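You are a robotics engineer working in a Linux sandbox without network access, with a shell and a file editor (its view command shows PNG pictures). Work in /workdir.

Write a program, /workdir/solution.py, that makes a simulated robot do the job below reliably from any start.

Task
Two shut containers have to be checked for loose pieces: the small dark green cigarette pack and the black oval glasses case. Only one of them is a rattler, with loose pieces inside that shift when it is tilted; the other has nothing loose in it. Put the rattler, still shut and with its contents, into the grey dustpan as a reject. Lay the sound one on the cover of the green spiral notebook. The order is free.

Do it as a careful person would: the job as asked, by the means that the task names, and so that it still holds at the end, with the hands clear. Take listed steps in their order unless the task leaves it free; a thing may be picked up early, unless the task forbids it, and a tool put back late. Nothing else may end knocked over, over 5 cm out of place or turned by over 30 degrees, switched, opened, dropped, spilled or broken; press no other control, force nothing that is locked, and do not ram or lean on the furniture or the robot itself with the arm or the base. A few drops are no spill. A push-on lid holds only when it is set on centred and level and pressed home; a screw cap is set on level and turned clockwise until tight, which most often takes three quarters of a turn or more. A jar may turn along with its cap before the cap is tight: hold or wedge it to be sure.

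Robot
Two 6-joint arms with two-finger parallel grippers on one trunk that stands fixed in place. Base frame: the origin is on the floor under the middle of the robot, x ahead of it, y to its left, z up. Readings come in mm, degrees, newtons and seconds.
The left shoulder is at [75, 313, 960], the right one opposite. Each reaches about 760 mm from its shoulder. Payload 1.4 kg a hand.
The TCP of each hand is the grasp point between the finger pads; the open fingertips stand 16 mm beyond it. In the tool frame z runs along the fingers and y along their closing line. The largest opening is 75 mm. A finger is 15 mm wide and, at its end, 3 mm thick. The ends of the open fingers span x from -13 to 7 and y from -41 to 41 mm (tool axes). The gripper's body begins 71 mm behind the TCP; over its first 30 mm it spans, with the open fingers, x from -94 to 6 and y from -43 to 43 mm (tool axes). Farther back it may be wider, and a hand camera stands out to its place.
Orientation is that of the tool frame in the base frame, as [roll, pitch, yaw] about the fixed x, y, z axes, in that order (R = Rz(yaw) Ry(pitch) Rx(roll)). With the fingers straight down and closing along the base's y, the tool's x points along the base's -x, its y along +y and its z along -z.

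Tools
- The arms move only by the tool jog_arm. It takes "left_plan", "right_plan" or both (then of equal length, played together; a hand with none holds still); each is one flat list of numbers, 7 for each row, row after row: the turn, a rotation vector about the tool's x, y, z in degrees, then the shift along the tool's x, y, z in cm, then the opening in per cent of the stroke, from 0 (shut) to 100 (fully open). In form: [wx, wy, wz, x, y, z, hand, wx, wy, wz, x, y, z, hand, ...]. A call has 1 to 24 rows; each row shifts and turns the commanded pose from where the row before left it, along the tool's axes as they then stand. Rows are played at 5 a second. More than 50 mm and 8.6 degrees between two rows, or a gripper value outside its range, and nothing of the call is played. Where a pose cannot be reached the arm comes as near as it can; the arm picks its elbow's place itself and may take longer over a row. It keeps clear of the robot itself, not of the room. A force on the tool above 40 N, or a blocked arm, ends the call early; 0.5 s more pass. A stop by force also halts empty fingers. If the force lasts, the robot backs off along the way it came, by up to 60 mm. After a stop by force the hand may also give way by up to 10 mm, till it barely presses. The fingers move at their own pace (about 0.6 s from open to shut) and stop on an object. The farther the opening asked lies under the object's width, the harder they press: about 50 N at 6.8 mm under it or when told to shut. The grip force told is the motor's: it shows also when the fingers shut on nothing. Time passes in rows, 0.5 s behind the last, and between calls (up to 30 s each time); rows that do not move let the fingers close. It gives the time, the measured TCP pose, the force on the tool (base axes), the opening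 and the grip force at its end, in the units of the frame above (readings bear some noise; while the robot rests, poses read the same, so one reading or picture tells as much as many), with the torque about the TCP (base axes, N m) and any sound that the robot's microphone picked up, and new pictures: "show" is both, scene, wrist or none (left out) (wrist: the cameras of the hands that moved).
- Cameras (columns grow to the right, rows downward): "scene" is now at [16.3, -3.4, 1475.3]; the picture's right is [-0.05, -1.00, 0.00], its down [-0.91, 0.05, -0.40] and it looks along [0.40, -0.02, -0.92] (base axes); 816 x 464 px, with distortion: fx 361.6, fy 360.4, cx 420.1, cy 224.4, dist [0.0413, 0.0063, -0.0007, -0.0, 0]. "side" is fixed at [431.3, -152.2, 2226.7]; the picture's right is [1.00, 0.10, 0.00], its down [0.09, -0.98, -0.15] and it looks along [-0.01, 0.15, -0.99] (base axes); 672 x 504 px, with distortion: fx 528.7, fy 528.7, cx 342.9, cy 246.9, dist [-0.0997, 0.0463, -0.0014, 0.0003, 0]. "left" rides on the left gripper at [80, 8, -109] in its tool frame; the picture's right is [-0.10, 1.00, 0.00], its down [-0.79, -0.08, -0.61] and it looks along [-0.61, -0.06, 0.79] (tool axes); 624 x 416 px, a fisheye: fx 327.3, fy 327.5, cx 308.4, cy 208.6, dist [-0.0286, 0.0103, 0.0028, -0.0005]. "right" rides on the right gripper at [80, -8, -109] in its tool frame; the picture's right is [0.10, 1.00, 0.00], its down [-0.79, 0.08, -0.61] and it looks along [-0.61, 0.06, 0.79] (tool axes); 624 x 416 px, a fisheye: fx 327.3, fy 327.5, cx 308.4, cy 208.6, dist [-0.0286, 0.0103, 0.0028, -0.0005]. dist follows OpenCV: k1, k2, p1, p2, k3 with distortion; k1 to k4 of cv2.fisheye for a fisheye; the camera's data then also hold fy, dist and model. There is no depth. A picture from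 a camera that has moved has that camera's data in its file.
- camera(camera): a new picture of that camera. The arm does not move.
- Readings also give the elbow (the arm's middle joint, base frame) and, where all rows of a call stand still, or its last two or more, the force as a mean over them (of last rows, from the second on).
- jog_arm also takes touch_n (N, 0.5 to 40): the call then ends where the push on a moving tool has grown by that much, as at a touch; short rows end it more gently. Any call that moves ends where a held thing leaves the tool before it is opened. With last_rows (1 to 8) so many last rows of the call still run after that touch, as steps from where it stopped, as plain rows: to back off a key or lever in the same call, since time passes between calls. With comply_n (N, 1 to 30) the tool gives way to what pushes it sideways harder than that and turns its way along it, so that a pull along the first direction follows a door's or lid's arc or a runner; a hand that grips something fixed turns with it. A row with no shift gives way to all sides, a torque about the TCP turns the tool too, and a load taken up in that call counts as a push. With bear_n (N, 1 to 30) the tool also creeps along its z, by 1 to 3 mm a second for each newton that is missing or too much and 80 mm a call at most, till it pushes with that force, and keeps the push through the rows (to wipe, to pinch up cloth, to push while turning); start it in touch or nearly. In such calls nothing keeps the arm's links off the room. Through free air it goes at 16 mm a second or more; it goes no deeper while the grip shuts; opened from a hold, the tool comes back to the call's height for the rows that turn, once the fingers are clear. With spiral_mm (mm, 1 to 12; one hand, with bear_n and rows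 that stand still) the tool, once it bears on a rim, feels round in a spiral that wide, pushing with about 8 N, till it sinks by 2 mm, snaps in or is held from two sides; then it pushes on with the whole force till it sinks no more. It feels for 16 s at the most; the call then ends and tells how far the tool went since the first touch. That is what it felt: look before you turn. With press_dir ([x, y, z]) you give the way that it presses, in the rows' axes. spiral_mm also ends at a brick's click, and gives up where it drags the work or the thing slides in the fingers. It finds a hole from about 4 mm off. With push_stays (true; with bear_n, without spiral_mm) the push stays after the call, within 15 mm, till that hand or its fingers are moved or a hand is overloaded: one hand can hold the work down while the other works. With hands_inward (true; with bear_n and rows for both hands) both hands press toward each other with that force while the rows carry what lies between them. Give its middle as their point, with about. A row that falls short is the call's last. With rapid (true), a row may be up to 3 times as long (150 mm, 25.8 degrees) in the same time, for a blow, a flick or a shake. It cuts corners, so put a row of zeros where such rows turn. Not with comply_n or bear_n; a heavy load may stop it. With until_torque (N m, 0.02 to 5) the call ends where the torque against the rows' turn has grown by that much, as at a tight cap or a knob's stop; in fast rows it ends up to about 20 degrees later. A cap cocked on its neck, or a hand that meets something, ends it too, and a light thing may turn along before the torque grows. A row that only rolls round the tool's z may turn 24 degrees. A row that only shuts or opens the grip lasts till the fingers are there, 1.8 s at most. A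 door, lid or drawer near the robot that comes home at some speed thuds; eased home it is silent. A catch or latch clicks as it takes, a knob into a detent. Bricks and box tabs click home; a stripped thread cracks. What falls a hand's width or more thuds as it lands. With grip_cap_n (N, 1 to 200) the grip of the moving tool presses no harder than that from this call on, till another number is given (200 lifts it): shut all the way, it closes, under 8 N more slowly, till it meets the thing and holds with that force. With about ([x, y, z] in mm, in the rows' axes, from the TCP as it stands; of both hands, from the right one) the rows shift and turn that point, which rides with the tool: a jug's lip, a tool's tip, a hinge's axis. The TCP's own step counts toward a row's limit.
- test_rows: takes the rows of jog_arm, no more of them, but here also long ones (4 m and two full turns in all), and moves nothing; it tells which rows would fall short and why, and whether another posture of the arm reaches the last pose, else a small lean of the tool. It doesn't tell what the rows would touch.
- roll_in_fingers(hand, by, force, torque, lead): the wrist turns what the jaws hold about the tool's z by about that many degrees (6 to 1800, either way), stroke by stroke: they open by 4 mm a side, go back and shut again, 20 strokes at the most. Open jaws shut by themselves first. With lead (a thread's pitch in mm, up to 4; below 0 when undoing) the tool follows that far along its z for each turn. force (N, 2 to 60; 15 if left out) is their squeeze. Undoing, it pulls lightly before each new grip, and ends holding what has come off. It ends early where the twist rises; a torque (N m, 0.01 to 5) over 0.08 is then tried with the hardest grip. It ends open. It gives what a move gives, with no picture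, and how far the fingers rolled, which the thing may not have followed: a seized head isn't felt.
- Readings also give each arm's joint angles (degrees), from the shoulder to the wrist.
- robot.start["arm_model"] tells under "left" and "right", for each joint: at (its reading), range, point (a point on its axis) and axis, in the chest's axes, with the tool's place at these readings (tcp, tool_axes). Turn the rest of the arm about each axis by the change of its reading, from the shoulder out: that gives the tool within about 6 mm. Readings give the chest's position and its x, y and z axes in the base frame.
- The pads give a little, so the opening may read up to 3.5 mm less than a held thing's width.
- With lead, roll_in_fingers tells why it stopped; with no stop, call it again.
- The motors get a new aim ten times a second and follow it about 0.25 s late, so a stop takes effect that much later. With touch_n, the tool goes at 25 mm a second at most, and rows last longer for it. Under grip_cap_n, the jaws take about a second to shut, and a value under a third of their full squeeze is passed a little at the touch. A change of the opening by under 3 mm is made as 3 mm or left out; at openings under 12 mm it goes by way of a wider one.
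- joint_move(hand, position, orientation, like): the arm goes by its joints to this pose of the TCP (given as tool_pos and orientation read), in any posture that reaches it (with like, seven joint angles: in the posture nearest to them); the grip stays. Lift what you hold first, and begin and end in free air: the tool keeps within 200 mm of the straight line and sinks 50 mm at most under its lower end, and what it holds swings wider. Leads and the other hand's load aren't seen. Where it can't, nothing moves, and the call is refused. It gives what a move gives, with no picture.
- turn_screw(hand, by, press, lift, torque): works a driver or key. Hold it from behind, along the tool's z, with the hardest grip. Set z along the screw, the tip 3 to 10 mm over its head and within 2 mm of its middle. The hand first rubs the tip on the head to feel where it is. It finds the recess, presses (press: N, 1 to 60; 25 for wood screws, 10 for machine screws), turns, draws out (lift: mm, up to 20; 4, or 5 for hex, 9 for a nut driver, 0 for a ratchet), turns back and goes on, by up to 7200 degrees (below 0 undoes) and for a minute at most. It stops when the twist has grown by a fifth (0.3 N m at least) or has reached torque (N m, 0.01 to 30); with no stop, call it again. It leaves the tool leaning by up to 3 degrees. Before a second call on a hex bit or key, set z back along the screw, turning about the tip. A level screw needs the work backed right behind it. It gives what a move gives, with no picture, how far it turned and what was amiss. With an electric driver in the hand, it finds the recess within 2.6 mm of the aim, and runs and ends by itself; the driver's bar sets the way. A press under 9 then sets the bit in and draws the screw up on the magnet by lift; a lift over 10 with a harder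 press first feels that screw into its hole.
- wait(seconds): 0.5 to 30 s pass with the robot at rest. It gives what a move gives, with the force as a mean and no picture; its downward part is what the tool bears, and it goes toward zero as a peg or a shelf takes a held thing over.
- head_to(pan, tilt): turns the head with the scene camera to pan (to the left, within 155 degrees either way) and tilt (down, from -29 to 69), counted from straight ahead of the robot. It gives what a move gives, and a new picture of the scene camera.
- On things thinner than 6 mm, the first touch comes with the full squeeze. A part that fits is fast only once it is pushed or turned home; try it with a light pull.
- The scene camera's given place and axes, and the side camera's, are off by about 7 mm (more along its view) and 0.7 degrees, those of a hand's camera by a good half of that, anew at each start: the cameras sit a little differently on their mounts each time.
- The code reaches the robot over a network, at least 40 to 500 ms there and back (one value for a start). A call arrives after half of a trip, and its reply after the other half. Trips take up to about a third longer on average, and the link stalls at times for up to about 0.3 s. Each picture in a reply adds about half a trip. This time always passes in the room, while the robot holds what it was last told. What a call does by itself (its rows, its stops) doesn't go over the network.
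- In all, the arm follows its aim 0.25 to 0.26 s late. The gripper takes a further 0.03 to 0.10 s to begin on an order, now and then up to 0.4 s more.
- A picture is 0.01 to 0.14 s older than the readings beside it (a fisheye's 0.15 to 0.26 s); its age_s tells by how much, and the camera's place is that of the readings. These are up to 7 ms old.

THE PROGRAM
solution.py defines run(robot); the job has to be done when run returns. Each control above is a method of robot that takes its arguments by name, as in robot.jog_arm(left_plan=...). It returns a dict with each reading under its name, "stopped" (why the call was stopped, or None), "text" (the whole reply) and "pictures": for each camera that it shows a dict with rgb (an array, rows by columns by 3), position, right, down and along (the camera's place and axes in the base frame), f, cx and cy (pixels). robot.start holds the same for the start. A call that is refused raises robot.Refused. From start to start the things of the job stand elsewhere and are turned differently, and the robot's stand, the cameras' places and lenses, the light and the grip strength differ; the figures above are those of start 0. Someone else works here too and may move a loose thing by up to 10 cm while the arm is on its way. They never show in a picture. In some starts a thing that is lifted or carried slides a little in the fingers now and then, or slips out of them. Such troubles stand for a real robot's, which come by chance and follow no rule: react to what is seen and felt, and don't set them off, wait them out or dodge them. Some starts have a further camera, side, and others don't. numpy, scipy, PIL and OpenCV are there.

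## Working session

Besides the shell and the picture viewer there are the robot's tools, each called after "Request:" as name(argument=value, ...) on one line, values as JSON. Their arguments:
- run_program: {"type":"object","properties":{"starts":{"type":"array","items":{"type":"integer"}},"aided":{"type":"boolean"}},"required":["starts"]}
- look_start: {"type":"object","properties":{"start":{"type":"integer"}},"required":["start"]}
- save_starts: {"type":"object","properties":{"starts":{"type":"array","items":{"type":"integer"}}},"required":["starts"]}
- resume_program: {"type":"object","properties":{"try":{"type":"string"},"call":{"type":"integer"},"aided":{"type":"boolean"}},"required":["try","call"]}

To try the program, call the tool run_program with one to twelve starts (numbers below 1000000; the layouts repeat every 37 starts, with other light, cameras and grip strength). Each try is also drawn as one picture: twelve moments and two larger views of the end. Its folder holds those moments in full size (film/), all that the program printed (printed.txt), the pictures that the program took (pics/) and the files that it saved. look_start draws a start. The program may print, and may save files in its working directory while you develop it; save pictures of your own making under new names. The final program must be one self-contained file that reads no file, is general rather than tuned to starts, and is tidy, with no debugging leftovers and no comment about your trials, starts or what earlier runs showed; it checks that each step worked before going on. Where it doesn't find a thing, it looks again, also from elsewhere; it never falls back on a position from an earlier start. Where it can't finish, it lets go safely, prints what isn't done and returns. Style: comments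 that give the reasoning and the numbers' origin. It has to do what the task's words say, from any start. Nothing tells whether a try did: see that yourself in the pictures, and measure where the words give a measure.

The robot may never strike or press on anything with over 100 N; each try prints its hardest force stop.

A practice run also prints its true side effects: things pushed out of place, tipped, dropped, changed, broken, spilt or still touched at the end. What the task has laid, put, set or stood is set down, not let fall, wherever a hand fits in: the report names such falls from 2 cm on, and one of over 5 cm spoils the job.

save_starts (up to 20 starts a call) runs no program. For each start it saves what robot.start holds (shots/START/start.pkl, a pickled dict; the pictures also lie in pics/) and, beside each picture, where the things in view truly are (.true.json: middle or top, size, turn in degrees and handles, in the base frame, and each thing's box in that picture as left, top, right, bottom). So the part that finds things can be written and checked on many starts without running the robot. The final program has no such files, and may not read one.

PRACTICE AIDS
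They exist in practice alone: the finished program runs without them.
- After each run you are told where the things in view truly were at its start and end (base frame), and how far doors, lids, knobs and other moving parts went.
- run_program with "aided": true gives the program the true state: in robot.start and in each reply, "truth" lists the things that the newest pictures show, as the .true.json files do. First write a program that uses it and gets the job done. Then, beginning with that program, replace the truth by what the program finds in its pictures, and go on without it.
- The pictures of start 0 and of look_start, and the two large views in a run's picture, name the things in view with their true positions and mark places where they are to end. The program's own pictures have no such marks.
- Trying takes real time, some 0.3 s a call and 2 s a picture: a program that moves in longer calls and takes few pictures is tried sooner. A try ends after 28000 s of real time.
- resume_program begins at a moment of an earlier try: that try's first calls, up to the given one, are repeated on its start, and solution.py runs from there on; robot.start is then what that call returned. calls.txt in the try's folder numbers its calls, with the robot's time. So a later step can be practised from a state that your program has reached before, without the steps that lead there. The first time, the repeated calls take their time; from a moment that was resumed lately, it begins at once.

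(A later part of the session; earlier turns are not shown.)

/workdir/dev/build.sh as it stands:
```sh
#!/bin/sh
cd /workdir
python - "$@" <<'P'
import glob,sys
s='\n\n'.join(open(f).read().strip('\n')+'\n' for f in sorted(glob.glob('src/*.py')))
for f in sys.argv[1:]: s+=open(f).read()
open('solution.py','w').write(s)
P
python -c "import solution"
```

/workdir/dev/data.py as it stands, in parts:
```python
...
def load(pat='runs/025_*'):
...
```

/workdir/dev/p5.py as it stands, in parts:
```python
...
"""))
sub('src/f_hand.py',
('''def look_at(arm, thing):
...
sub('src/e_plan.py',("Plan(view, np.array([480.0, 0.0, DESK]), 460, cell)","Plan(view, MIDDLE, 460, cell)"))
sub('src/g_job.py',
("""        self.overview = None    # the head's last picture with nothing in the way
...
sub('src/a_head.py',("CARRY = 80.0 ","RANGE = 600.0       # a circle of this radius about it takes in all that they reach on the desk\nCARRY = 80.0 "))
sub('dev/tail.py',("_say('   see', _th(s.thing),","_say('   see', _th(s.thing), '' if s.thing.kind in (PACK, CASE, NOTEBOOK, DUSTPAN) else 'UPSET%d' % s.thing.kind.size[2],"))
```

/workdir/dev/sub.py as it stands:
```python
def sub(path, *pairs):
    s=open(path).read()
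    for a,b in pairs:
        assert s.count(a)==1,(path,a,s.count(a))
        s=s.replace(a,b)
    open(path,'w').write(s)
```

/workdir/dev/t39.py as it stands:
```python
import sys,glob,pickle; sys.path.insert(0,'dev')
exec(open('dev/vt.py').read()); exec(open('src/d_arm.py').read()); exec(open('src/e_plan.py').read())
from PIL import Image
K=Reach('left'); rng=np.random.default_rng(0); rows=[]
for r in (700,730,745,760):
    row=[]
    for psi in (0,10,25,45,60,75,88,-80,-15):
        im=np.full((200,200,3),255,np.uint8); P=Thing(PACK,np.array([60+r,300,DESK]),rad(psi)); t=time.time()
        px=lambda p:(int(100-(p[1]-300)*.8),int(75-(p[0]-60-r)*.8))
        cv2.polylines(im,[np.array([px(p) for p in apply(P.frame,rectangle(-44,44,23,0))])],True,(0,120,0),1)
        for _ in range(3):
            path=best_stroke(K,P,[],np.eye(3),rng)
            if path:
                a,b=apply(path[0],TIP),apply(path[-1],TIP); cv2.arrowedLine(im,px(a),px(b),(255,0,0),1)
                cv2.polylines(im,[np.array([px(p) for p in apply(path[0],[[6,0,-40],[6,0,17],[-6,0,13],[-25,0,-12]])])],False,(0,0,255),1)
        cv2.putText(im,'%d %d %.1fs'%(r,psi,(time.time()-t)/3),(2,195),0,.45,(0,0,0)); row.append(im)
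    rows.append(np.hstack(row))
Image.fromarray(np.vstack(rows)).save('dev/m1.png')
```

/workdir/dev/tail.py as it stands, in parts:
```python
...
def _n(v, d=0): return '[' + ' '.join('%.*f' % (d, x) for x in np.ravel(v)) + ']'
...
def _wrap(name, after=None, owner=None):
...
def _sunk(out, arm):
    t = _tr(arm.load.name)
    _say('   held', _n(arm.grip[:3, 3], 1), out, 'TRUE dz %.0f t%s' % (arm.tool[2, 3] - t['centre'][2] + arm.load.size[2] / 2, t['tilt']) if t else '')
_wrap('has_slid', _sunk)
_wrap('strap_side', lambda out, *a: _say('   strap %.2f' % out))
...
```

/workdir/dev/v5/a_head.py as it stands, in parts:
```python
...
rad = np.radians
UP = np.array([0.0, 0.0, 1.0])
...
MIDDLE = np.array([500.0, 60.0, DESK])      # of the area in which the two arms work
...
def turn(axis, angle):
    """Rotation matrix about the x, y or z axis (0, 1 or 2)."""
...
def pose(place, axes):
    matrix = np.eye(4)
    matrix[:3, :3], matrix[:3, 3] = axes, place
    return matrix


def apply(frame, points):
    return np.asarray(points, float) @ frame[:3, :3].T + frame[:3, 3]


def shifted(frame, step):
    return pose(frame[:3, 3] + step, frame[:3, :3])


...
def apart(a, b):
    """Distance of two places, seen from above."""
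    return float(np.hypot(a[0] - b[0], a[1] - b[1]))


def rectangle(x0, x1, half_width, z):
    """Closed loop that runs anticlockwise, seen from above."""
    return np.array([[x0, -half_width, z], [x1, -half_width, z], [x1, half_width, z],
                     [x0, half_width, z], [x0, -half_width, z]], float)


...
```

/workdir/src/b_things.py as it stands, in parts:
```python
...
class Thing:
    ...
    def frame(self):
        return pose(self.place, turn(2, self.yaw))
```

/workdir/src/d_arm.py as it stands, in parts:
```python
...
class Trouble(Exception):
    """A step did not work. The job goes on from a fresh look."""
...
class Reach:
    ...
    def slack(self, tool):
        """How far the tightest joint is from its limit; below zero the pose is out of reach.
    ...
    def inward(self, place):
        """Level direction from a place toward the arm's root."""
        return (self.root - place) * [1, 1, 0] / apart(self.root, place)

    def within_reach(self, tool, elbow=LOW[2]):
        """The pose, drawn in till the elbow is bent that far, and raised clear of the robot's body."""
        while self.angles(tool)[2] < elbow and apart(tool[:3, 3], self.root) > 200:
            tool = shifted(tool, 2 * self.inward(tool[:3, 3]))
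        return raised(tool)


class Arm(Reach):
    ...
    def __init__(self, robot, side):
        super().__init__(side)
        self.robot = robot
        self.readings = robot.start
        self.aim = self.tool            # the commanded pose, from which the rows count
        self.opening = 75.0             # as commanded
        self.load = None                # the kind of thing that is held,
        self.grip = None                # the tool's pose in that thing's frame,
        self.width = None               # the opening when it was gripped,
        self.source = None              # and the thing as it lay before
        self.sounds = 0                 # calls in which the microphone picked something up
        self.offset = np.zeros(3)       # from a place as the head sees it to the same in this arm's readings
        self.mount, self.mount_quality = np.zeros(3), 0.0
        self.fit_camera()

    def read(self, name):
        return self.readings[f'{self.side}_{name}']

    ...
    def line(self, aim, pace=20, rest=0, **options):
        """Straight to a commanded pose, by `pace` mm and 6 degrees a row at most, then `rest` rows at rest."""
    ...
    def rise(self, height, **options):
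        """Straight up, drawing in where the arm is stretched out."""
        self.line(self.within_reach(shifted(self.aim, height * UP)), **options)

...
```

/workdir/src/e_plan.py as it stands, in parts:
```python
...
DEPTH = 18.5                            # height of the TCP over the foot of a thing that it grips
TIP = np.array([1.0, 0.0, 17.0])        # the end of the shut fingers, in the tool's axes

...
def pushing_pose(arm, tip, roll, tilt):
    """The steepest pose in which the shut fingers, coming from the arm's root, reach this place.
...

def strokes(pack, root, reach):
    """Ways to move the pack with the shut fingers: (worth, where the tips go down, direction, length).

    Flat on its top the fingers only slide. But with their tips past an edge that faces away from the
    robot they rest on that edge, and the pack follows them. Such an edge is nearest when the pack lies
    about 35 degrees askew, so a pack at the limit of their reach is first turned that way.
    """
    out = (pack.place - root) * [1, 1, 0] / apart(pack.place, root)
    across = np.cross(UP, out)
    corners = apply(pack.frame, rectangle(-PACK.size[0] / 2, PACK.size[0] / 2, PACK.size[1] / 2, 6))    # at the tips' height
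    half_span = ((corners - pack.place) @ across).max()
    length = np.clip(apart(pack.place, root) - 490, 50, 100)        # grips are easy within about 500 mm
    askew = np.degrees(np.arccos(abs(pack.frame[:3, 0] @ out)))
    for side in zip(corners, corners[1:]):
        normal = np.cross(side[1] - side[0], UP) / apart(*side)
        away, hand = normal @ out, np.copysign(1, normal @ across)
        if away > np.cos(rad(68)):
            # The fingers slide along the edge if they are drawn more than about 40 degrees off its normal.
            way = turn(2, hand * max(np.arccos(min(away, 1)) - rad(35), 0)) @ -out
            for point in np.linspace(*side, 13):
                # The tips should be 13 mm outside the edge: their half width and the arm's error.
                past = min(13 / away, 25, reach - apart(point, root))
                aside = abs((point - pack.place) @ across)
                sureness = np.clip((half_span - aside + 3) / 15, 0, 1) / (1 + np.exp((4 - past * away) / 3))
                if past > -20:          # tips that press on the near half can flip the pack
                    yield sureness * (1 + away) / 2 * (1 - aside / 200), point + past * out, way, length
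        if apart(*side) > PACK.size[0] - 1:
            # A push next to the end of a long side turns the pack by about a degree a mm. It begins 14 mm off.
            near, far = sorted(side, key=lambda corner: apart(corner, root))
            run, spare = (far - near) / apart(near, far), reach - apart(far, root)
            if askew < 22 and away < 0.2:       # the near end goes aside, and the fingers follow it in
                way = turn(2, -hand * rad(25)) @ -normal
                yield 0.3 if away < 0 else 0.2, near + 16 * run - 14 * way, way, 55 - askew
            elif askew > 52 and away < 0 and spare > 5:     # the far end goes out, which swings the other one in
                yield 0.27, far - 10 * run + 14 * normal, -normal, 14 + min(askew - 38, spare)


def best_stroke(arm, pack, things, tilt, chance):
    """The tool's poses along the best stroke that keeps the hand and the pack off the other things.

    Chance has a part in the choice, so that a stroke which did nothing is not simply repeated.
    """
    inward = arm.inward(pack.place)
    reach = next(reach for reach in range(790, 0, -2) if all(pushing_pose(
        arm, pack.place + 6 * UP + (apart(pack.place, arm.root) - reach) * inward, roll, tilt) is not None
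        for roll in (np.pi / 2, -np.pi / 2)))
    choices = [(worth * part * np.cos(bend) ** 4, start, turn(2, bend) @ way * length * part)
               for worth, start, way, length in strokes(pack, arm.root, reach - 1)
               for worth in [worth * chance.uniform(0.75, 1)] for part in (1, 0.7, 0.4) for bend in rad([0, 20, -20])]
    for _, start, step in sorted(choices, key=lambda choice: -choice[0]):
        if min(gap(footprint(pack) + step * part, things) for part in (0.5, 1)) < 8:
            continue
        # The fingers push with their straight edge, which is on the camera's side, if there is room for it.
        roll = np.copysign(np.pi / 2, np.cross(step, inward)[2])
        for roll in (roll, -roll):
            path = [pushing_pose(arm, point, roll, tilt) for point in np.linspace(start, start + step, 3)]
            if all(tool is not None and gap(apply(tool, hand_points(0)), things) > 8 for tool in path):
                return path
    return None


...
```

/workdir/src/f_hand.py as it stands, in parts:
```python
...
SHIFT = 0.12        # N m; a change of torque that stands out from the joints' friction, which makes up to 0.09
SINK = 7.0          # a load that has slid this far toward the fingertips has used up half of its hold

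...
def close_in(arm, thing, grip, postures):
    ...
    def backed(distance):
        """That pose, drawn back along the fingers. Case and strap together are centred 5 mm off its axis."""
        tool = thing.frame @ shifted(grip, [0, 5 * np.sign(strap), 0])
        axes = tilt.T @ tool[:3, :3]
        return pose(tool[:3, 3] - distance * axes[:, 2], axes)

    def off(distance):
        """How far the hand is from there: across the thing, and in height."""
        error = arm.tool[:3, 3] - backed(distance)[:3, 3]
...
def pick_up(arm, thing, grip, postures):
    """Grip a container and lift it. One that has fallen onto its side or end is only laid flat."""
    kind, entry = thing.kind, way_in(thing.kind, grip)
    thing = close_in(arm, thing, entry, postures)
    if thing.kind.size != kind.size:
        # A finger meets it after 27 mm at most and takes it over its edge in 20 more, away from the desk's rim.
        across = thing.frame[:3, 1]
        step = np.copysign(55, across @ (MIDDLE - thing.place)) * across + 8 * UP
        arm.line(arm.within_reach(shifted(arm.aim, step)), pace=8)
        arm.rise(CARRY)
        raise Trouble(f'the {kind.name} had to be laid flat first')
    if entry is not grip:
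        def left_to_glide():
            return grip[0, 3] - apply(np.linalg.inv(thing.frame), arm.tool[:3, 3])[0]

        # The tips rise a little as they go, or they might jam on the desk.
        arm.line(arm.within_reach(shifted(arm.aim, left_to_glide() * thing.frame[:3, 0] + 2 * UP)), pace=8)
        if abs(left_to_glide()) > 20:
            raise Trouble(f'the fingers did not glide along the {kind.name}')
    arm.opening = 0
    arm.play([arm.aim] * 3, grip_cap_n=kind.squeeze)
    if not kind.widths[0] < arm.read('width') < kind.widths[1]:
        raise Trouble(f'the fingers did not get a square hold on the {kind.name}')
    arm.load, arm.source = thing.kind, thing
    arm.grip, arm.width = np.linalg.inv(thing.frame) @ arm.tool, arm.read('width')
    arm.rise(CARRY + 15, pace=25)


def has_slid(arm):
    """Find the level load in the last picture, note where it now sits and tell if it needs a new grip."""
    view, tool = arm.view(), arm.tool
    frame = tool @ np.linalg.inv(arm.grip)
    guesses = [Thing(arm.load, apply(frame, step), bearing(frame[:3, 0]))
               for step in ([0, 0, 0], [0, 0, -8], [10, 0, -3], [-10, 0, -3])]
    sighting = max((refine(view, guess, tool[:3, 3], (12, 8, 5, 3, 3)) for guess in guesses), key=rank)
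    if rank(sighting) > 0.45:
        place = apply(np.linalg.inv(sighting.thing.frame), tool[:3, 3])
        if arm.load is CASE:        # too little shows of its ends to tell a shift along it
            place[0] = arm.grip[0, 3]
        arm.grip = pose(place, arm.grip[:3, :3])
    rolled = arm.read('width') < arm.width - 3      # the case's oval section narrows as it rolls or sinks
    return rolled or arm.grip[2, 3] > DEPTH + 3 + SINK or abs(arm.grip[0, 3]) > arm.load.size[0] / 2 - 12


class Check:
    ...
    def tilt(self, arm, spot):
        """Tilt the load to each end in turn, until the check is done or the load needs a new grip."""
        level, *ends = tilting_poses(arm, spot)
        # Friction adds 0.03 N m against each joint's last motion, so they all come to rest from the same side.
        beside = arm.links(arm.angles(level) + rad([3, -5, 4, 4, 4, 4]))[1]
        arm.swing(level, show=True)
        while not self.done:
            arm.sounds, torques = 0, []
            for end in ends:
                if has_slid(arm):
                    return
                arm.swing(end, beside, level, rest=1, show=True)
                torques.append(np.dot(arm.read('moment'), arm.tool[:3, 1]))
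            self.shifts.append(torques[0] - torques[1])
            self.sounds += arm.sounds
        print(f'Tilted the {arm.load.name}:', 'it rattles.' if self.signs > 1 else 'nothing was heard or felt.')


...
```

```bash
cd /workdir; cat > dev/p1.py <<'EOF'
import sys; sys.path.insert(0,'dev')
from sub import sub
s=open('src/e_plan.py').read()
a=s.index('def strokes('); b=s.index('def best_stroke(')
s=s[:a]+'''def strokes(pack, root, reach):
    """Ways to move the pack with the shut fingers: (worth, where the tips go down, direction, length).

    Flat on its top the fingers only slide. But with their tips past an edge that faces away from the
    robot they rest on that edge, and the pack follows them. A pack that points at the robot may have
    no such edge within reach; it is first turned about 35 degrees askew.
    """
    out = (pack.place - root) * [1, 1, 0] / apart(pack.place, root)
    across = np.cross(UP, out)
    x, y, z = pack.kind.size
    corners = apply(pack.frame, rectangle(-x / 2, x / 2, y / 2, z - HOOK))
    half_span = ((corners - pack.place) @ across).max()
    whole_way = np.clip(apart(pack.place, root) - 490, 50, 100)     # grips are easy within about 500 mm
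    askew = np.degrees(np.arccos(abs(pack.frame[:3, 0] @ out)))
    for side in zip(corners, corners[1:]):
        normal = np.cross(side[1] - side[0], UP) / apart(*side)
        away, hand = normal @ out, np.copysign(1, normal @ across)
        if away > np.cos(rad(68)):
            # The fingers slide along the edge if they are drawn more than about 40 degrees off its normal.
            way = turn(2, hand * max(np.arccos(min(away, 1)) - rad(35), 0)) @ -out
            for point in np.linspace(*side, 13):
                # The tips should be 13 mm outside the edge: their half width and the arm's error.
                past = min(13 / away, 25, reach - apart(point, root))
                aside = abs((point - pack.place) @ across)
                sureness = np.clip((half_span - aside + 3) / 15, 0, 1) / (1 + np.exp((4 - past * away) / 3))
                # Tips that may ride over the top must stop short of the near edge, or they flip the pack.
                length = whole_way if past * away > 8 else (past * away + 32) / away
                if length > 15:
                    yield sureness * (1 + away) / 2 * (1 - aside / 200), point + past * out, way, min(length, whole_way)
        elif askew < 22 and -0.6 < away < 0.2:
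            # A push next to a side's near corner turns the pack by about a degree a mm; it follows that corner in.
            near, far = sorted(side, key=lambda corner: apart(corner, root))
            way = turn(2, -hand * rad(25)) @ -normal
            yield 0.3 if away < 0 else 0.2, near + 16 * (far - near) / apart(*side) - 14 * way, way, 55 - askew


'''+s[b:]
open('src/e_plan.py','w').write(s)
sub('src/e_plan.py',
("TIP = np.array(","HOOK = 15.0                             # how far under the pack's top the fingertips go to move it\nTIP = np.array("),
('''    inward = arm.inward(pack.place)
    reach = next(reach for reach in range(790, 0, -2) if all(pushing_pose(
        arm, pack.place + 6 * UP + (apart(pack.place, arm.root) - reach) * inward, roll, tilt) is not None
        for roll in (np.pi / 2, -np.pi / 2)))
''','''    inward = arm.inward(pack.place)
    foot = pack.place + apart(pack.place, arm.root) * inward + (pack.kind.size[2] - HOOK) * UP     # under the root
    reach = next((reach for reach in range(790, 500, -2) if all(
        pushing_pose(arm, foot - reach * inward, roll, tilt) is not None for roll in (np.pi / 2, -np.pi / 2))), 500)
'''))
sub('src/f_hand.py',
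('''        tool = thing.frame @ shifted(grip, [0, 5 * np.sign(strap), 0])
        axes = tilt.T @ tool[:3, :3]
        return pose(tool[:3, 3] - distance * axes[:, 2], axes)
''','''        tool = thing.frame @ shifted(grip, [0, 5 * np.sign(strap), 0])
        # The hand's tilt is made up for, unless that takes the last of the arm's reach.
        tool = max(pose(tool[:3, 3], tilt.T @ tool[:3, :3]), tool,
                   key=lambda tool: min(arm.slack(shifted(tool, 30 * UP)), rad(10)))
        return shifted(tool, -distance * tool[:3, 2])
'''),
('''        # A finger meets it after 27 mm at most and takes it over its edge in 20 more, away from the desk's rim.
        across = thing.frame[:3, 1]
        step = np.copysign(55, across @ (MIDDLE - thing.place)) * across + 8 * UP
        arm.line(arm.within_reach(shifted(arm.aim, step)), pace=8)
''','''        # A finger meets it within 30 mm. Its pad sticks, so it has to go up as well to take the thing over its edge.
        across = np.copysign(30, thing.frame[:3, 1] @ (MIDDLE - thing.place)) * thing.frame[:3, 1]
        for up in (10, 25):
            arm.line(arm.within_reach(shifted(arm.aim, across + up * UP)), pace=8)
'''),
('''        def left_to_glide():
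            return grip[0, 3] - apply(np.linalg.inv(thing.frame), arm.tool[:3, 3])[0]

        # The tips rise a little as they go, or they might jam on the desk.
        arm.line(arm.within_reach(shifted(arm.aim, left_to_glide() * thing.frame[:3, 0] + 2 * UP)), pace=8)
        if abs(left_to_glide()) > 20:
            raise Trouble(f'the fingers did not glide along the {kind.name}')
''','''        def left_to_go():
            return grip[:3, 3] - apply(np.linalg.inv(thing.frame), arm.tool[:3, 3])

        # The tips rise a little as they go, or they might jam on the desk.
        arm.line(arm.within_reach(shifted(arm.aim, left_to_go()[0] * thing.frame[:3, 0] + 2 * UP)), pace=8)
        if abs(left_to_go()[0]) > 20:
            raise Trouble(f'the fingers did not glide along the {kind.name}')
        if left_to_go()[2] < -1.5:
            arm.rise(left_to_go()[2] - 2)
'''),
('''def has_slid(arm):
    """Find the level load in the last picture, note where it now sits and tell if it needs a new grip."""
''','''def looseness(arm):
    """Find the level load in the last picture and note where it now sits.

    Returns how far it has sunk or rolled, in mm, or by how much the fingers are too near its end.
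    """
'''),
('''    rolled = arm.read('width') < arm.width - 3      # the case's oval section narrows as it rolls or sinks
    return rolled or arm.grip[2, 3] > DEPTH + 3 + SINK or abs(arm.grip[0, 3]) > arm.load.size[0] / 2 - 12
''','''    rolled = 3 * (arm.width - arm.read('width'))        # the case's oval section narrows as it rolls or sinks
    return max(rolled, arm.grip[2, 3] - DEPTH, abs(arm.grip[0, 3]) - arm.load.size[0] / 2 + 22)
'''),
("SINK = 7.0          # a load that has slid this far toward the fingertips has used up half of its hold",
 "LOOSE = 10.0        # a load that has slid this far toward the fingertips has used up half of its hold"),
('''        self.sounds = 0

    @property
    def signs''','''        self.sounds = 0
        self.breaks = 0         # times that the tilting was broken off for a new grip

    @property
    def signs'''),
('''                if has_slid(arm):
                    return
''','''                # The picture may err by 8 mm, so each break allows more: the check must come to an end.
                if looseness(arm) > LOOSE + 3 * self.breaks:
                    self.breaks += 1
                    return
'''))
sub('src/g_job.py',("            has_slid(arm)\n","            looseness(arm)\n"))
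sub('src/d_arm.py',
('''        """Straight up, drawing in where the arm is stretched out."""
        self.line(self.within_reach(shifted(self.aim, height * UP)), **options)''',
'''        """Straight up. A stretched arm lifts poorly, so it draws in as it goes: a degree at the elbow for 7 mm."""
        self.line(self.within_reach(shifted(self.aim, height * UP), self.LOW[2] + rad(max(height, 0) / 7)), **options)'''))
sub('dev/tail.py',("_wrap('has_slid', _sunk)","_wrap('looseness', _sunk)"),("_n(arm.grip[:3, 3], 1), out,","_n(arm.grip[:3, 3], 1), round(out),"))
EOF
python3 dev/p1.py && sh dev/build.sh dev/tail.py && export OMP_NUM_THREADS=1 && python3 dev/t39.py; grep "!!\|== pick\|plan\|== lower\|check\|held" runs/046_start183/trace.txt | cut -c1-110 | head -40; cat dev/e21.py
```

```text
   plan left lean 40 shift 5 case [611 47 753] -176
== pick_up case [395 318 740] 103
!! pick_up left arm: stopped in row 4 (left hand): the held thing left the tool; the commanded pose is now the
   plan left lean 35 shift 5 case [611 51 752] -176
== pick_up case [414 258 739] 120
   held [3.5 -4.4 31.9] True TRUE dz 31 t7
   check [] 0 False
   held [3.5 -4.5 32.2] True TRUE dz 32 t7
== lower case [613 50 754] -176
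   plan left lean 40 shift 5 case [609 59 754] -161
== pick_up case [634 50 754] -179
   held [6.3 -1.9 23.5] False TRUE dz 27 t1
   held [6.3 0.3 28.4] True TRUE dz 28 t7
   check [] 0 False
   held [6.3 0.8 28.9] True TRUE dz 28 t6
== lower case [619 49 744] -176
   plan left lean 45 shift 5 case [617 57 744] 19
== pick_up case [654 43 744] 1
   held [-4.9 3.6 28.4] False TRUE dz 30 t4
   held [-4.9 4.5 31.5] True TRUE dz 33 t6
   check [] 0 False
   held [-4.9 3.8 32.9] True TRUE dz 32 t6
== lower case [618 49 750] 19
   plan left lean 45 shift 5 case [616 58 750] 19
== pick_up case [629 52 750] 19
   held [-3.9 3.2 23.4] False TRUE dz 25 t3
   held [-3.9 2.1 23.3] False TRUE dz 23 t4
   check [0.032] 0 True
   held [-3.9 -2.8 21.5] False TRUE dz 22 t7
== lower case [619 52 749] 19
   plan left lean 20 shift 0 pack [412 -14 736] -180
== pick_up pack [560 259 736] -99
   held [-0.9 0.5 22.0] False TRUE dz 22 t3
   held [-0.8 0.2 22.1] False TRUE dz 21 t2
   check [-0.002] 0 True
   held [-4.1 0.4 25.7] False TRUE dz 26 t2
== lower pack [405 -13 742] -180
   plan right lean 20 shift 0 pack [449 -317 745] -154
== pick_up pack [413 -11 743] 179
   held [-0.5 -0.1 28.0] False TRUE dz 27 t7


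_MODE=[None]
def run(robot):
    robot=_Robot(robot)
    try:
        J=Job(robot); arm=J.arms[0]; J.survey(); p=J.things[PACK].place
        mode='end' if p[1]>330 and p[0]<600 else 'side' if p[0]>650 else 'case'
        K=CASE if mode=='case' else PACK; _say('MODE',mode)
        t,oth=J.seen_by(arm,K)
        spot=np.array([480,400,0.])
        if mode=='end':
            g=min([x for x in holds_on(arm,t,oth) if abs(x[1][2,2]+np.cos(rad(45)))<.01 and abs(x[1][0,3])>10],key=lambda x:x[0])[1]
            pick_up(arm,t,g,())
            T=pose([330,440,DESK+85],facing(rad(20),rad(-45)))
            for x in range(330,500,10):
                T=pose([x,470,DESK+75],facing(rad(60),rad(-45)))
                if arm.slack(T)>0 and x>=400: break
            _say('slack',arm.slack(T),T[:3,3])
            arm.swing(pose([450,450,DESK+160],facing(0,0)),shifted(T,30*UP)); arm.load=None; arm.line(shifted(T,-16*UP),pace=6); arm.opening=75; arm.play([arm.aim]*3); arm.rise(90)
        else:
            pick_up(arm,t,min(holds_on(arm,t,oth),key=lambda x:x[0])[1],())
            best=None
            for h in range(0,360,15):
              for roll in (88,-88):
                ax=turn(2,rad(h))@turn(0,rad(roll))@arm.grip[:3,:3]
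                T=pose([560,450,DESK+12-(OPEN_HAND@ax[2]).min()],ax)
                if best is None or arm.slack(T)>arm.slack(best): best=T
            T=best; _say('slack',arm.slack(T),T[:3,3])
            arm.swing(pose([520,420,DESK+170],facing(0,rad(20))),shifted(T,90*UP),T); arm.load=None; arm.opening=arm.read('width')+4; arm.play([arm.aim]*2)
            arm.play([shifted(arm.aim,-70*T[:3,2])]*3,rapid=True); arm.rise(130)
        J.postures[K]=UPSET[K]; J.checks[CASE].shifts=[0]; J.checks[PACK].shifts=[0]; J.missing=lambda:[K] if not J.moves[K] else []
        J.work()
    except Trouble as e: _say('TROUBLE',e)
    finally: _pickle.dump(_LOG, open('log.pkl', 'wb'))
```

```bash
cd /workdir; sh dev/build.sh dev/tail.py dev/e21.py
```

```text
(no output)
```

Request:
run_program(starts=[12,17,5], aided=true)

```text
start 12: the program ran to its end; ended at 14 s after 5 calls; force stops 0; side effects: none; picture: runs/047_start12/film.png
truly, at the start (base frame, mm): cigarette pack middle [560.0, 356.0, 753.0], turned -155.0 degrees; dustpan middle [395.0, -313.0, 775.0], turned 85.0 degrees; glasses case middle [351.0, 252.0, 763.0], turned -106.0 degrees; notebook middle [548.0, 146.0, 749.0], turned 81.0 degrees; cover of the yellow paperback book middle [648.0, -62.0, 775.0], turned to -0.0 degrees (shut 0.0, open 180.0); front half of the yellow paperback book middle [648.0, -62.0, 772.0], turned to -0.0 degrees (shut 0.0, open 180.0); yellow paperback book middle [648.0, -62.0, 765.0], turned -94.0 degrees; cover of the blue paperback book middle [650.0, -65.0, 760.0], turned to -0.0 degrees (shut 0.0, open 180.0)
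truly, at the end (base frame, mm): cigarette pack middle [560.0, 356.0, 753.0], turned -155.0 degrees; dustpan middle [395.0, -313.0, 775.0], turned 85.0 degrees; glasses case middle [351.0, 252.0, 763.0], turned -106.0 degrees; notebook middle [548.0, 146.0, 749.0], turned 81.0 degrees; cigarette pack lid middle [578.0, 319.0, 756.0], turned to -0.0 degrees (shut 0.0, open 150.0); cover of the pale pink paperback book middle [873.0, 689.0, 751.0], turned to -0.0 degrees (shut 0.0, open 180.0); front half of the pale pink paperback book middle [873.0, 689.0, 749.0], turned to -0.0 degrees (shut 0.0, open 180.0); pale pink paperback book middle [874.0, 689.0, 745.0], turned -41.0 degrees
truly, parts that move: cover of the yellow paperback book turns from 0 (shut) to 180 (open) degrees: -0 at the start, -0 to -0 on the way, -0 at the end; front half of the yellow paperback book turns from 0 (shut) to 180 (open) degrees: -0 at the start, -0 to -0 on the way, -0 at the end; cover of the blue paperback book turns from 0 (shut) to 180 (open) degrees: -0 at the start, -0 to -0 on the way, -0 at the end; cigarette pack lid turns from 0 (shut) to 150 (open) degrees: -0 at the start, -0 to -0 on the way, -0 at the end; cover of the pale pink paperback book turns from 0 (shut) to 180 (open) degrees: -0 at the start, -0 to -0 on the way, -0 at the end; front half of the pale pink paperback book turns from 0 (shut) to 180 (open) degrees: -0 at the start, -0 to -0 on the way, -0 at the end

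start 17: the program ran to its end; ended at 80 s after 39 calls; force stops 0; side effects: none; picture: runs/047_start17/film.png
truly, at the start (base frame, mm): cigarette pack middle [674.0, 353.0, 753.0], turned 85.0 degrees; dustpan middle [397.0, -299.0, 775.0], turned 86.0 degrees; glasses case middle [313.0, 374.0, 763.0], turned 130.0 degrees; notebook middle [435.0, 72.0, 749.0], turned -100.0 degrees; cigarette pack lid middle [632.0, 357.0, 756.0], turned to -0.0 degrees (shut 0.0, open 150.0); cover of the yellow paperback book middle [648.0, -112.0, 775.0], turned to -0.0 degrees (shut 0.0, open 180.0); front half of the yellow paperback book middle [648.0, -112.0, 772.0], turned to -0.0 degrees (shut 0.0, open 180.0); yellow paperback book middle [648.0, -112.0, 765.0], turned -94.0 degrees; cover of the blue paperback book middle [650.0, -115.0, 760.0], turned to -0.0 degrees (shut 0.0, open 180.0); front half of the blue paperback book middle [650.0, -115.0, 756.0], turned to -0.0 degrees (shut 0.0, open 180.0)
truly, at the end (base frame, mm): cigarette pack middle [382.0, -63.0, 753.0], turned 92.0 degrees; dustpan middle [397.0, -299.0, 775.0], turned 86.0 degrees; glasses case middle [313.0, 374.0, 763.0], turned 130.0 degrees; notebook middle [435.0, 72.0, 749.0], turned -100.0 degrees
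truly, parts that move: cigarette pack lid turns from 0 (shut) to 150 (open) degrees: -0 at the start, -0 to -0 on the way, -0 at the end; cover of the yellow paperback book turns from 0 (shut) to 180 (open) degrees: -0 at the start, -0 to -0 on the way, -0 at the end; front half of the yellow paperback book turns from 0 (shut) to 180 (open) degrees: -0 at the start, -0 to -0 on the way, -0 at the end; cover of the blue paperback book turns from 0 (shut) to 180 (open) degrees: -0 at the start, -0 to -0 on the way, -0 at the end; front half of the blue paperback book turns from 0 (shut) to 180 (open) degrees: -0 at the start, -0 to -0 on the way, -0 at the end; cover of the pale pink paperback book turns from 0 (shut) to 180 (open) degrees: -0 at the start, -0 to -0 on the way, -0 at the end; front half of the pale pink paperback book turns from 0 (shut) to 180 (open) degrees: -0 at the start, -0 to -0 on the way, -0 at the end; cover of the white paperback book turns from 0 (shut) to 180 (open) degrees: -0 at the start, -0 to -0 on the way, -0 at the end
Done: the glasses case lies on the notebook and the cigarette pack lies in the dustpan.

start 5: the program ran to its end; ended at 95 s after 54 calls; force stops 0; side effects: none; picture: runs/047_start5/film.png
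truly, at the start (base frame, mm): cigarette pack middle [613.0, 287.0, 753.0], turned -107.0 degrees; dustpan middle [423.0, -318.0, 775.0], turned 90.0 degrees; glasses case middle [321.0, 196.0, 763.0], turned -15.0 degrees; notebook middle [530.0, 70.0, 749.0], turned 90.0 degrees; cover of the yellow paperback book middle [648.0, -112.0, 775.0], turned to -0.0 degrees (shut 0.0, open 180.0); front half of the yellow paperback book middle [648.0, -112.0, 772.0], turned to -0.0 degrees (shut 0.0, open 180.0); yellow paperback book middle [648.0, -112.0, 765.0], turned -94.0 degrees; cover of the blue paperback book middle [650.0, -115.0, 760.0], turned to -0.0 degrees (shut 0.0, open 180.0); front half of the blue paperback book middle [650.0, -115.0, 756.0], turned to -0.0 degrees (shut 0.0, open 180.0)
truly, at the end (base frame, mm): cigarette pack middle [616.0, 285.0, 753.0], turned -109.0 degrees; dustpan middle [423.0, -318.0, 775.0], turned 90.0 degrees; glasses case middle [527.0, 71.0, 776.0], turned -7.0 degrees; notebook middle [534.0, 67.0, 749.0], turned 91.0 degrees
truly, parts that move: cover of the yellow paperback book turns from 0 (shut) to 180 (open) degrees: -0 at the start, -0 to -0 on the way, -0 at the end; front half of the yellow paperback book turns from 0 (shut) to 180 (open) degrees: -0 at the start, -0 to -0 on the way, -0 at the end; cover of the blue paperback book turns from 0 (shut) to 180 (open) degrees: -0 at the start, -0 to -0 on the way, -0 at the end; front half of the blue paperback book turns from 0 (shut) to 180 (open) degrees: -0 at the start, -0 to -0 on the way, -0 at the end; cigarette pack lid turns from 0 (shut) to 150 (open) degrees: -0 at the start, -0 to -0 on the way, 0 at the end; cover of the pale pink paperback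 book turns from 0 (shut) to 180 (open) degrees: -0 at the start, -0 to -0 on the way, -0 at the end; front half of the pale pink paperback book turns from 0 (shut) to 180 (open) degrees: -0 at the start, -0 to -0 on the way, -0 at the end; cover of the black paperback book turns from 0 (shut) to 180 (open) degrees: -0 at the start, -0 to -0 on the way, -0 at the end
Looking again: left arm: stopped in row 4 (left hand): the held thing left the tool; the commanded pose is now the measured one.
While clearing the left hand: left arm: the glasses case is no longer in the fingers.
Done: the glasses case lies on the notebook and the cigarette pack lies in the dustpan.
```

```bash
cd /workdir; for s in 12 17 5; do echo "--- $s"; grep "MODE\|!!\|== pick\|== pull\|== lower\|TROUBLE" runs/047_start$s/trace.txt | cut -c1-100; grep -B3 "laid flat" runs/047_start$s/trace.txt | cut -c1-110; done
```

```text
--- 12
MODE end
== pick_up pack [544 335 743] -63
!! pick_up the cigarette pack has been moved
TROUBLE the cigarette pack has been moved
--- 17
MODE side
== pick_up pack [671 365 743] 175
== pick_up pack [474 600 745] -83
== lower pack [377 -70 751] -180
--- 5
MODE case
== pick_up case [332 194 743] 165
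== pick_up case [575 388 740] 65
!! pick_up left arm: stopped in row 4 (left hand): the held thing left the tool; the commanded pose 
== pick_up case [579 416 734] 52
== lower case [525 77 747] -0
```

```bash
cd /workdir && cat dev/build.sh && sh dev/build.sh dev/tail.py && wc -l src/* solution.py && cat src/a_head.py src/b_things.py
```

```text
#!/bin/sh
cd /workdir
python - "$@" <<'P'
import glob,sys
s='\n\n'.join(open(f).read().strip('\n')+'\n' for f in sorted(glob.glob('src/*.py')))
for f in sys.argv[1:]: s+=open(f).read()
open('solution.py','w').write(s)
P
python -c "import solution"
    72 src/a_head.py
    94 src/b_things.py
   328 src/c_vision.py
   252 src/d_arm.py
   256 src/e_plan.py
   223 src/f_hand.py
   234 src/g_job.py
  1529 solution.py
  2988 total
"""Check two shut containers for loose pieces and sort them.

Lengths are in mm, angles in radians and places in the robot's base frame, unless a comment says
otherwise. A pose is a 4 x 4 matrix.
"""
from dataclasses import dataclass, replace
from functools import partial

import cv2
import numpy as np
from scipy.spatial.transform import Rotation

rad = np.radians
UP = np.array([0.0, 0.0, 1.0])
DESK = 743.0        # height of the desk and of the round top beside it
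ROOTS = {'left': np.array([60.0, 300.0, 960.0]), 'right': np.array([60.0, -300.0, 960.0])}     # the first joints
REACH = 770.0       # from there to the farthest place on the desk that the fingertips touch, and the head's error
MIDDLE = np.array([500.0, 60.0, DESK])      # of the area in which the two arms work
CARRY = 80.0        # height at which things are carried: low, but over the dustpan's 64 mm when the arm sags


# ---------------------------------------------------------------------------------- geometry

def turn(axis, angle):
    """Rotation matrix about the x, y or z axis (0, 1 or 2)."""
    c, s = np.cos(angle), np.sin(angle)
    i, j = (axis + 1) % 3, (axis + 2) % 3
    matrix = np.eye(3)
    matrix[i, i], matrix[i, j], matrix[j, i], matrix[j, j] = c, -s, s, c
    return matrix


def pose(place, axes):
    matrix = np.eye(4)
    matrix[:3, :3], matrix[:3, 3] = axes, place
    return matrix


def apply(frame, points):
    return np.asarray(points, float) @ frame[:3, :3].T + frame[:3, 3]


def shifted(frame, step):
    return pose(frame[:3, 3] + step, frame[:3, :3])


def wrap(angle):
    return (angle + np.pi) % (2 * np.pi) - np.pi


def bearing(vector):
    return np.arctan2(vector[1], vector[0])


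def apart(a, b):
    """Distance of two places, seen from above."""
    return float(np.hypot(a[0] - b[0], a[1] - b[1]))


def rectangle(x0, x1, half_width, z):
    """Closed loop that runs anticlockwise, seen from above."""
    return np.array([[x0, -half_width, z], [x1, -half_width, z], [x1, half_width, z],
                     [x0, half_width, z], [x0, -half_width, z]], float)


def along(line, count):
    """That many evenly spaced points on a polyline."""
    run = np.r_[0, np.cumsum(np.linalg.norm(np.diff(line, axis=0), axis=1))]
    at = np.linspace(0, run[-1], count)
    return np.stack([np.interp(at, run, line[:, k]) for k in range(line.shape[1])], axis=1)


# ------------------------------------------------------------------------------------ things

# The colour of a patch, or what an edge has more of on its left side. ANY is a step either way.
DARK, GREEN, LIGHT, ANY = range(4)


@dataclass(frozen=True, eq=False)
class Kind:
    """Shape of a thing, measured in close pictures.

    Its x runs along its length, and its origin lies under its middle.
    """
    name: str
    size: tuple
    hull: np.ndarray = None     # points of a dark convex body, whose silhouette is looked for
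    lines: tuple = ()           # (polyline, DARK / GREEN / ANY) of further edges
    patches: tuple = ()         # (x from, x to, half width, colour) of plain parts of its top
    level: float = 0.0          # height at which most of its edges lie
    two_ended: bool = False     # whether its two ends look different
    glossy: bool = False        # whether its sides can mirror the desk, so that only its top shows
    shifts: tuple = ()          # how far short of its middle it can be gripped
    widths: tuple = ()          # the least and the most that the fingers read in a square grip
    squeeze: float = 0.0        # force of the grip, in N
    blocks: tuple = ()          # (x from, x to, y from, y to, top) of boxes that a hand must keep out of
    bed: tuple = None           # (x from, x to, half width, height) of the area on which things are laid

    def spots(self):
        """For each patch, 16 points spread over it, and its colour."""
        return [(np.array([[x, y, self.level] for x in np.linspace(x0, x1, 4) for y in np.linspace(-half, half, 4)]),
                 colour) for x0, x1, half, colour in self.patches]


def rounded_body(length, width, height, plan, section):
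    """Points on a superellipsoid; the two exponents tell how square its plan and section are."""
    def power(value, exponent):
        return np.sign(value) * np.abs(value) ** (2 / exponent)
    around, up = np.meshgrid((np.arange(64) + 0.5) * np.pi / 32, np.linspace(-1.57, 1.57, 21))
    inset = width / 2 * (1 - power(np.cos(up), section))
    end = 0.62 * width - inset
    x = np.sign(np.cos(around)) * (length / 2 - 0.62 * width) + end * power(np.cos(around), plan)
    y = (width / 2 - inset) * power(np.sin(around), plan)
    return np.stack([x, y, height / 2 * (1 + power(np.sin(up), section))], axis=-1).reshape(-1, 3)


def upset(kind, order, *patches):
    """A container as it may lie after a fall: its axes in another order, and only these patches known."""
    size = tuple(kind.size[axis] for axis in order)
    return replace(kind, size=size, hull=(kind.hull - kind.size[2] / 2 * UP)[:, order] + size[2] / 2 * UP,
                   lines=(), patches=patches, level=kind.level * size[2] / kind.size[2])


def strap_reach(x):
    """How far from the case's axis its stiff strap stands out; it arches along one side, at half height."""
    return 42 - 0.0046 * x ** 2


# A carton takes only a light grip; 15 N is still some 70 times its weight.
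PACK = Kind('cigarette pack', (88, 46, 21), level=21, two_ended=True, glossy=True,
            shifts=(0, 14, -14, 26, -26), widths=(40, 51), squeeze=15, blocks=((-44, 44, -23, 23, 21),),
            patches=((-6, 38, 17, GREEN), (-37, -17, 15, LIGHT)),
            hull=np.vstack([rectangle(-43.8, 43.8, 23, 0), rectangle(-43.8, 43.8, 23, 20.5)]),
            lines=((rectangle(-41.5, -13.5, 18.8, 20.5)[::-1], DARK),))         # its white label
# A finger between the case and its strap would wedge there, so the grip goes round both: 72.5 mm at the middle.
CASE = Kind('glasses case', (159, 61, 39), patches=((-60, 60, 20, DARK),), level=20,
            shifts=(5, -5, 22, -22, 38), widths=(61.5, 73.5), squeeze=25,
            hull=rounded_body(159, 61, 38.5, 2.4, 2.6), blocks=((-80, 80, -31, 31, 40),))
UPSET = {CASE: (upset(CASE, [0, 2, 1], (-60, 60, 10, DARK)),),                      # on its side
         PACK: (upset(PACK, [0, 1, 2], (-6, 38, 17, GREEN)),                        # face down
                upset(PACK, [0, 2, 1], (-6, 38, 6, GREEN)),                         # on its side
                upset(PACK, [1, 2, 0], (-17, 17, 6, GREEN)))}                       # on end
NOTEBOOK = Kind('notebook', (210, 152, 13), patches=((-90, 90, 60, GREEN),), level=12,
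                lines=((rectangle(-105, 105, 75, 12), GREEN),),
                blocks=((-105, 105, -77, 77, 13),), bed=(-105, 105, 72, 13))
DUSTPAN = Kind('dustpan', (214, 244, 64), patches=((73, 96, 100, DARK),), level=2, two_ended=True, lines=(
    (rectangle(62, 107, 120, 2), DARK),                                                         # rubber lip
    (np.array([[97, 121, 3], [-103, 121, 50], [-103, -121, 50], [97, -121, 3]], float), ANY),   # walls' tops
    *((np.array([[50, y, 0], [-68, y, 0]], float), ANY) for y in (121, -121)),                  # side walls' feet
    *((np.array([[-125, y, 46], [-220, y, 52]], float), ANY) for y in (11, -11))),              # handle
    blocks=((-110, -100, -122, 122, 64), (-238, -100, -15, 15, 64),
            *((-110, x, y - 3, y + 3, 34 - 0.235 * x) for y in (121, -121) for x in range(-80, 101, 20))),
    bed=(-100, 62, 117, 2))


@dataclass(frozen=True, eq=False)
class Thing:
    kind: Kind
    place: np.ndarray
    yaw: float

    @property
    def frame(self):
        return pose(self.place, turn(2, self.yaw))
```

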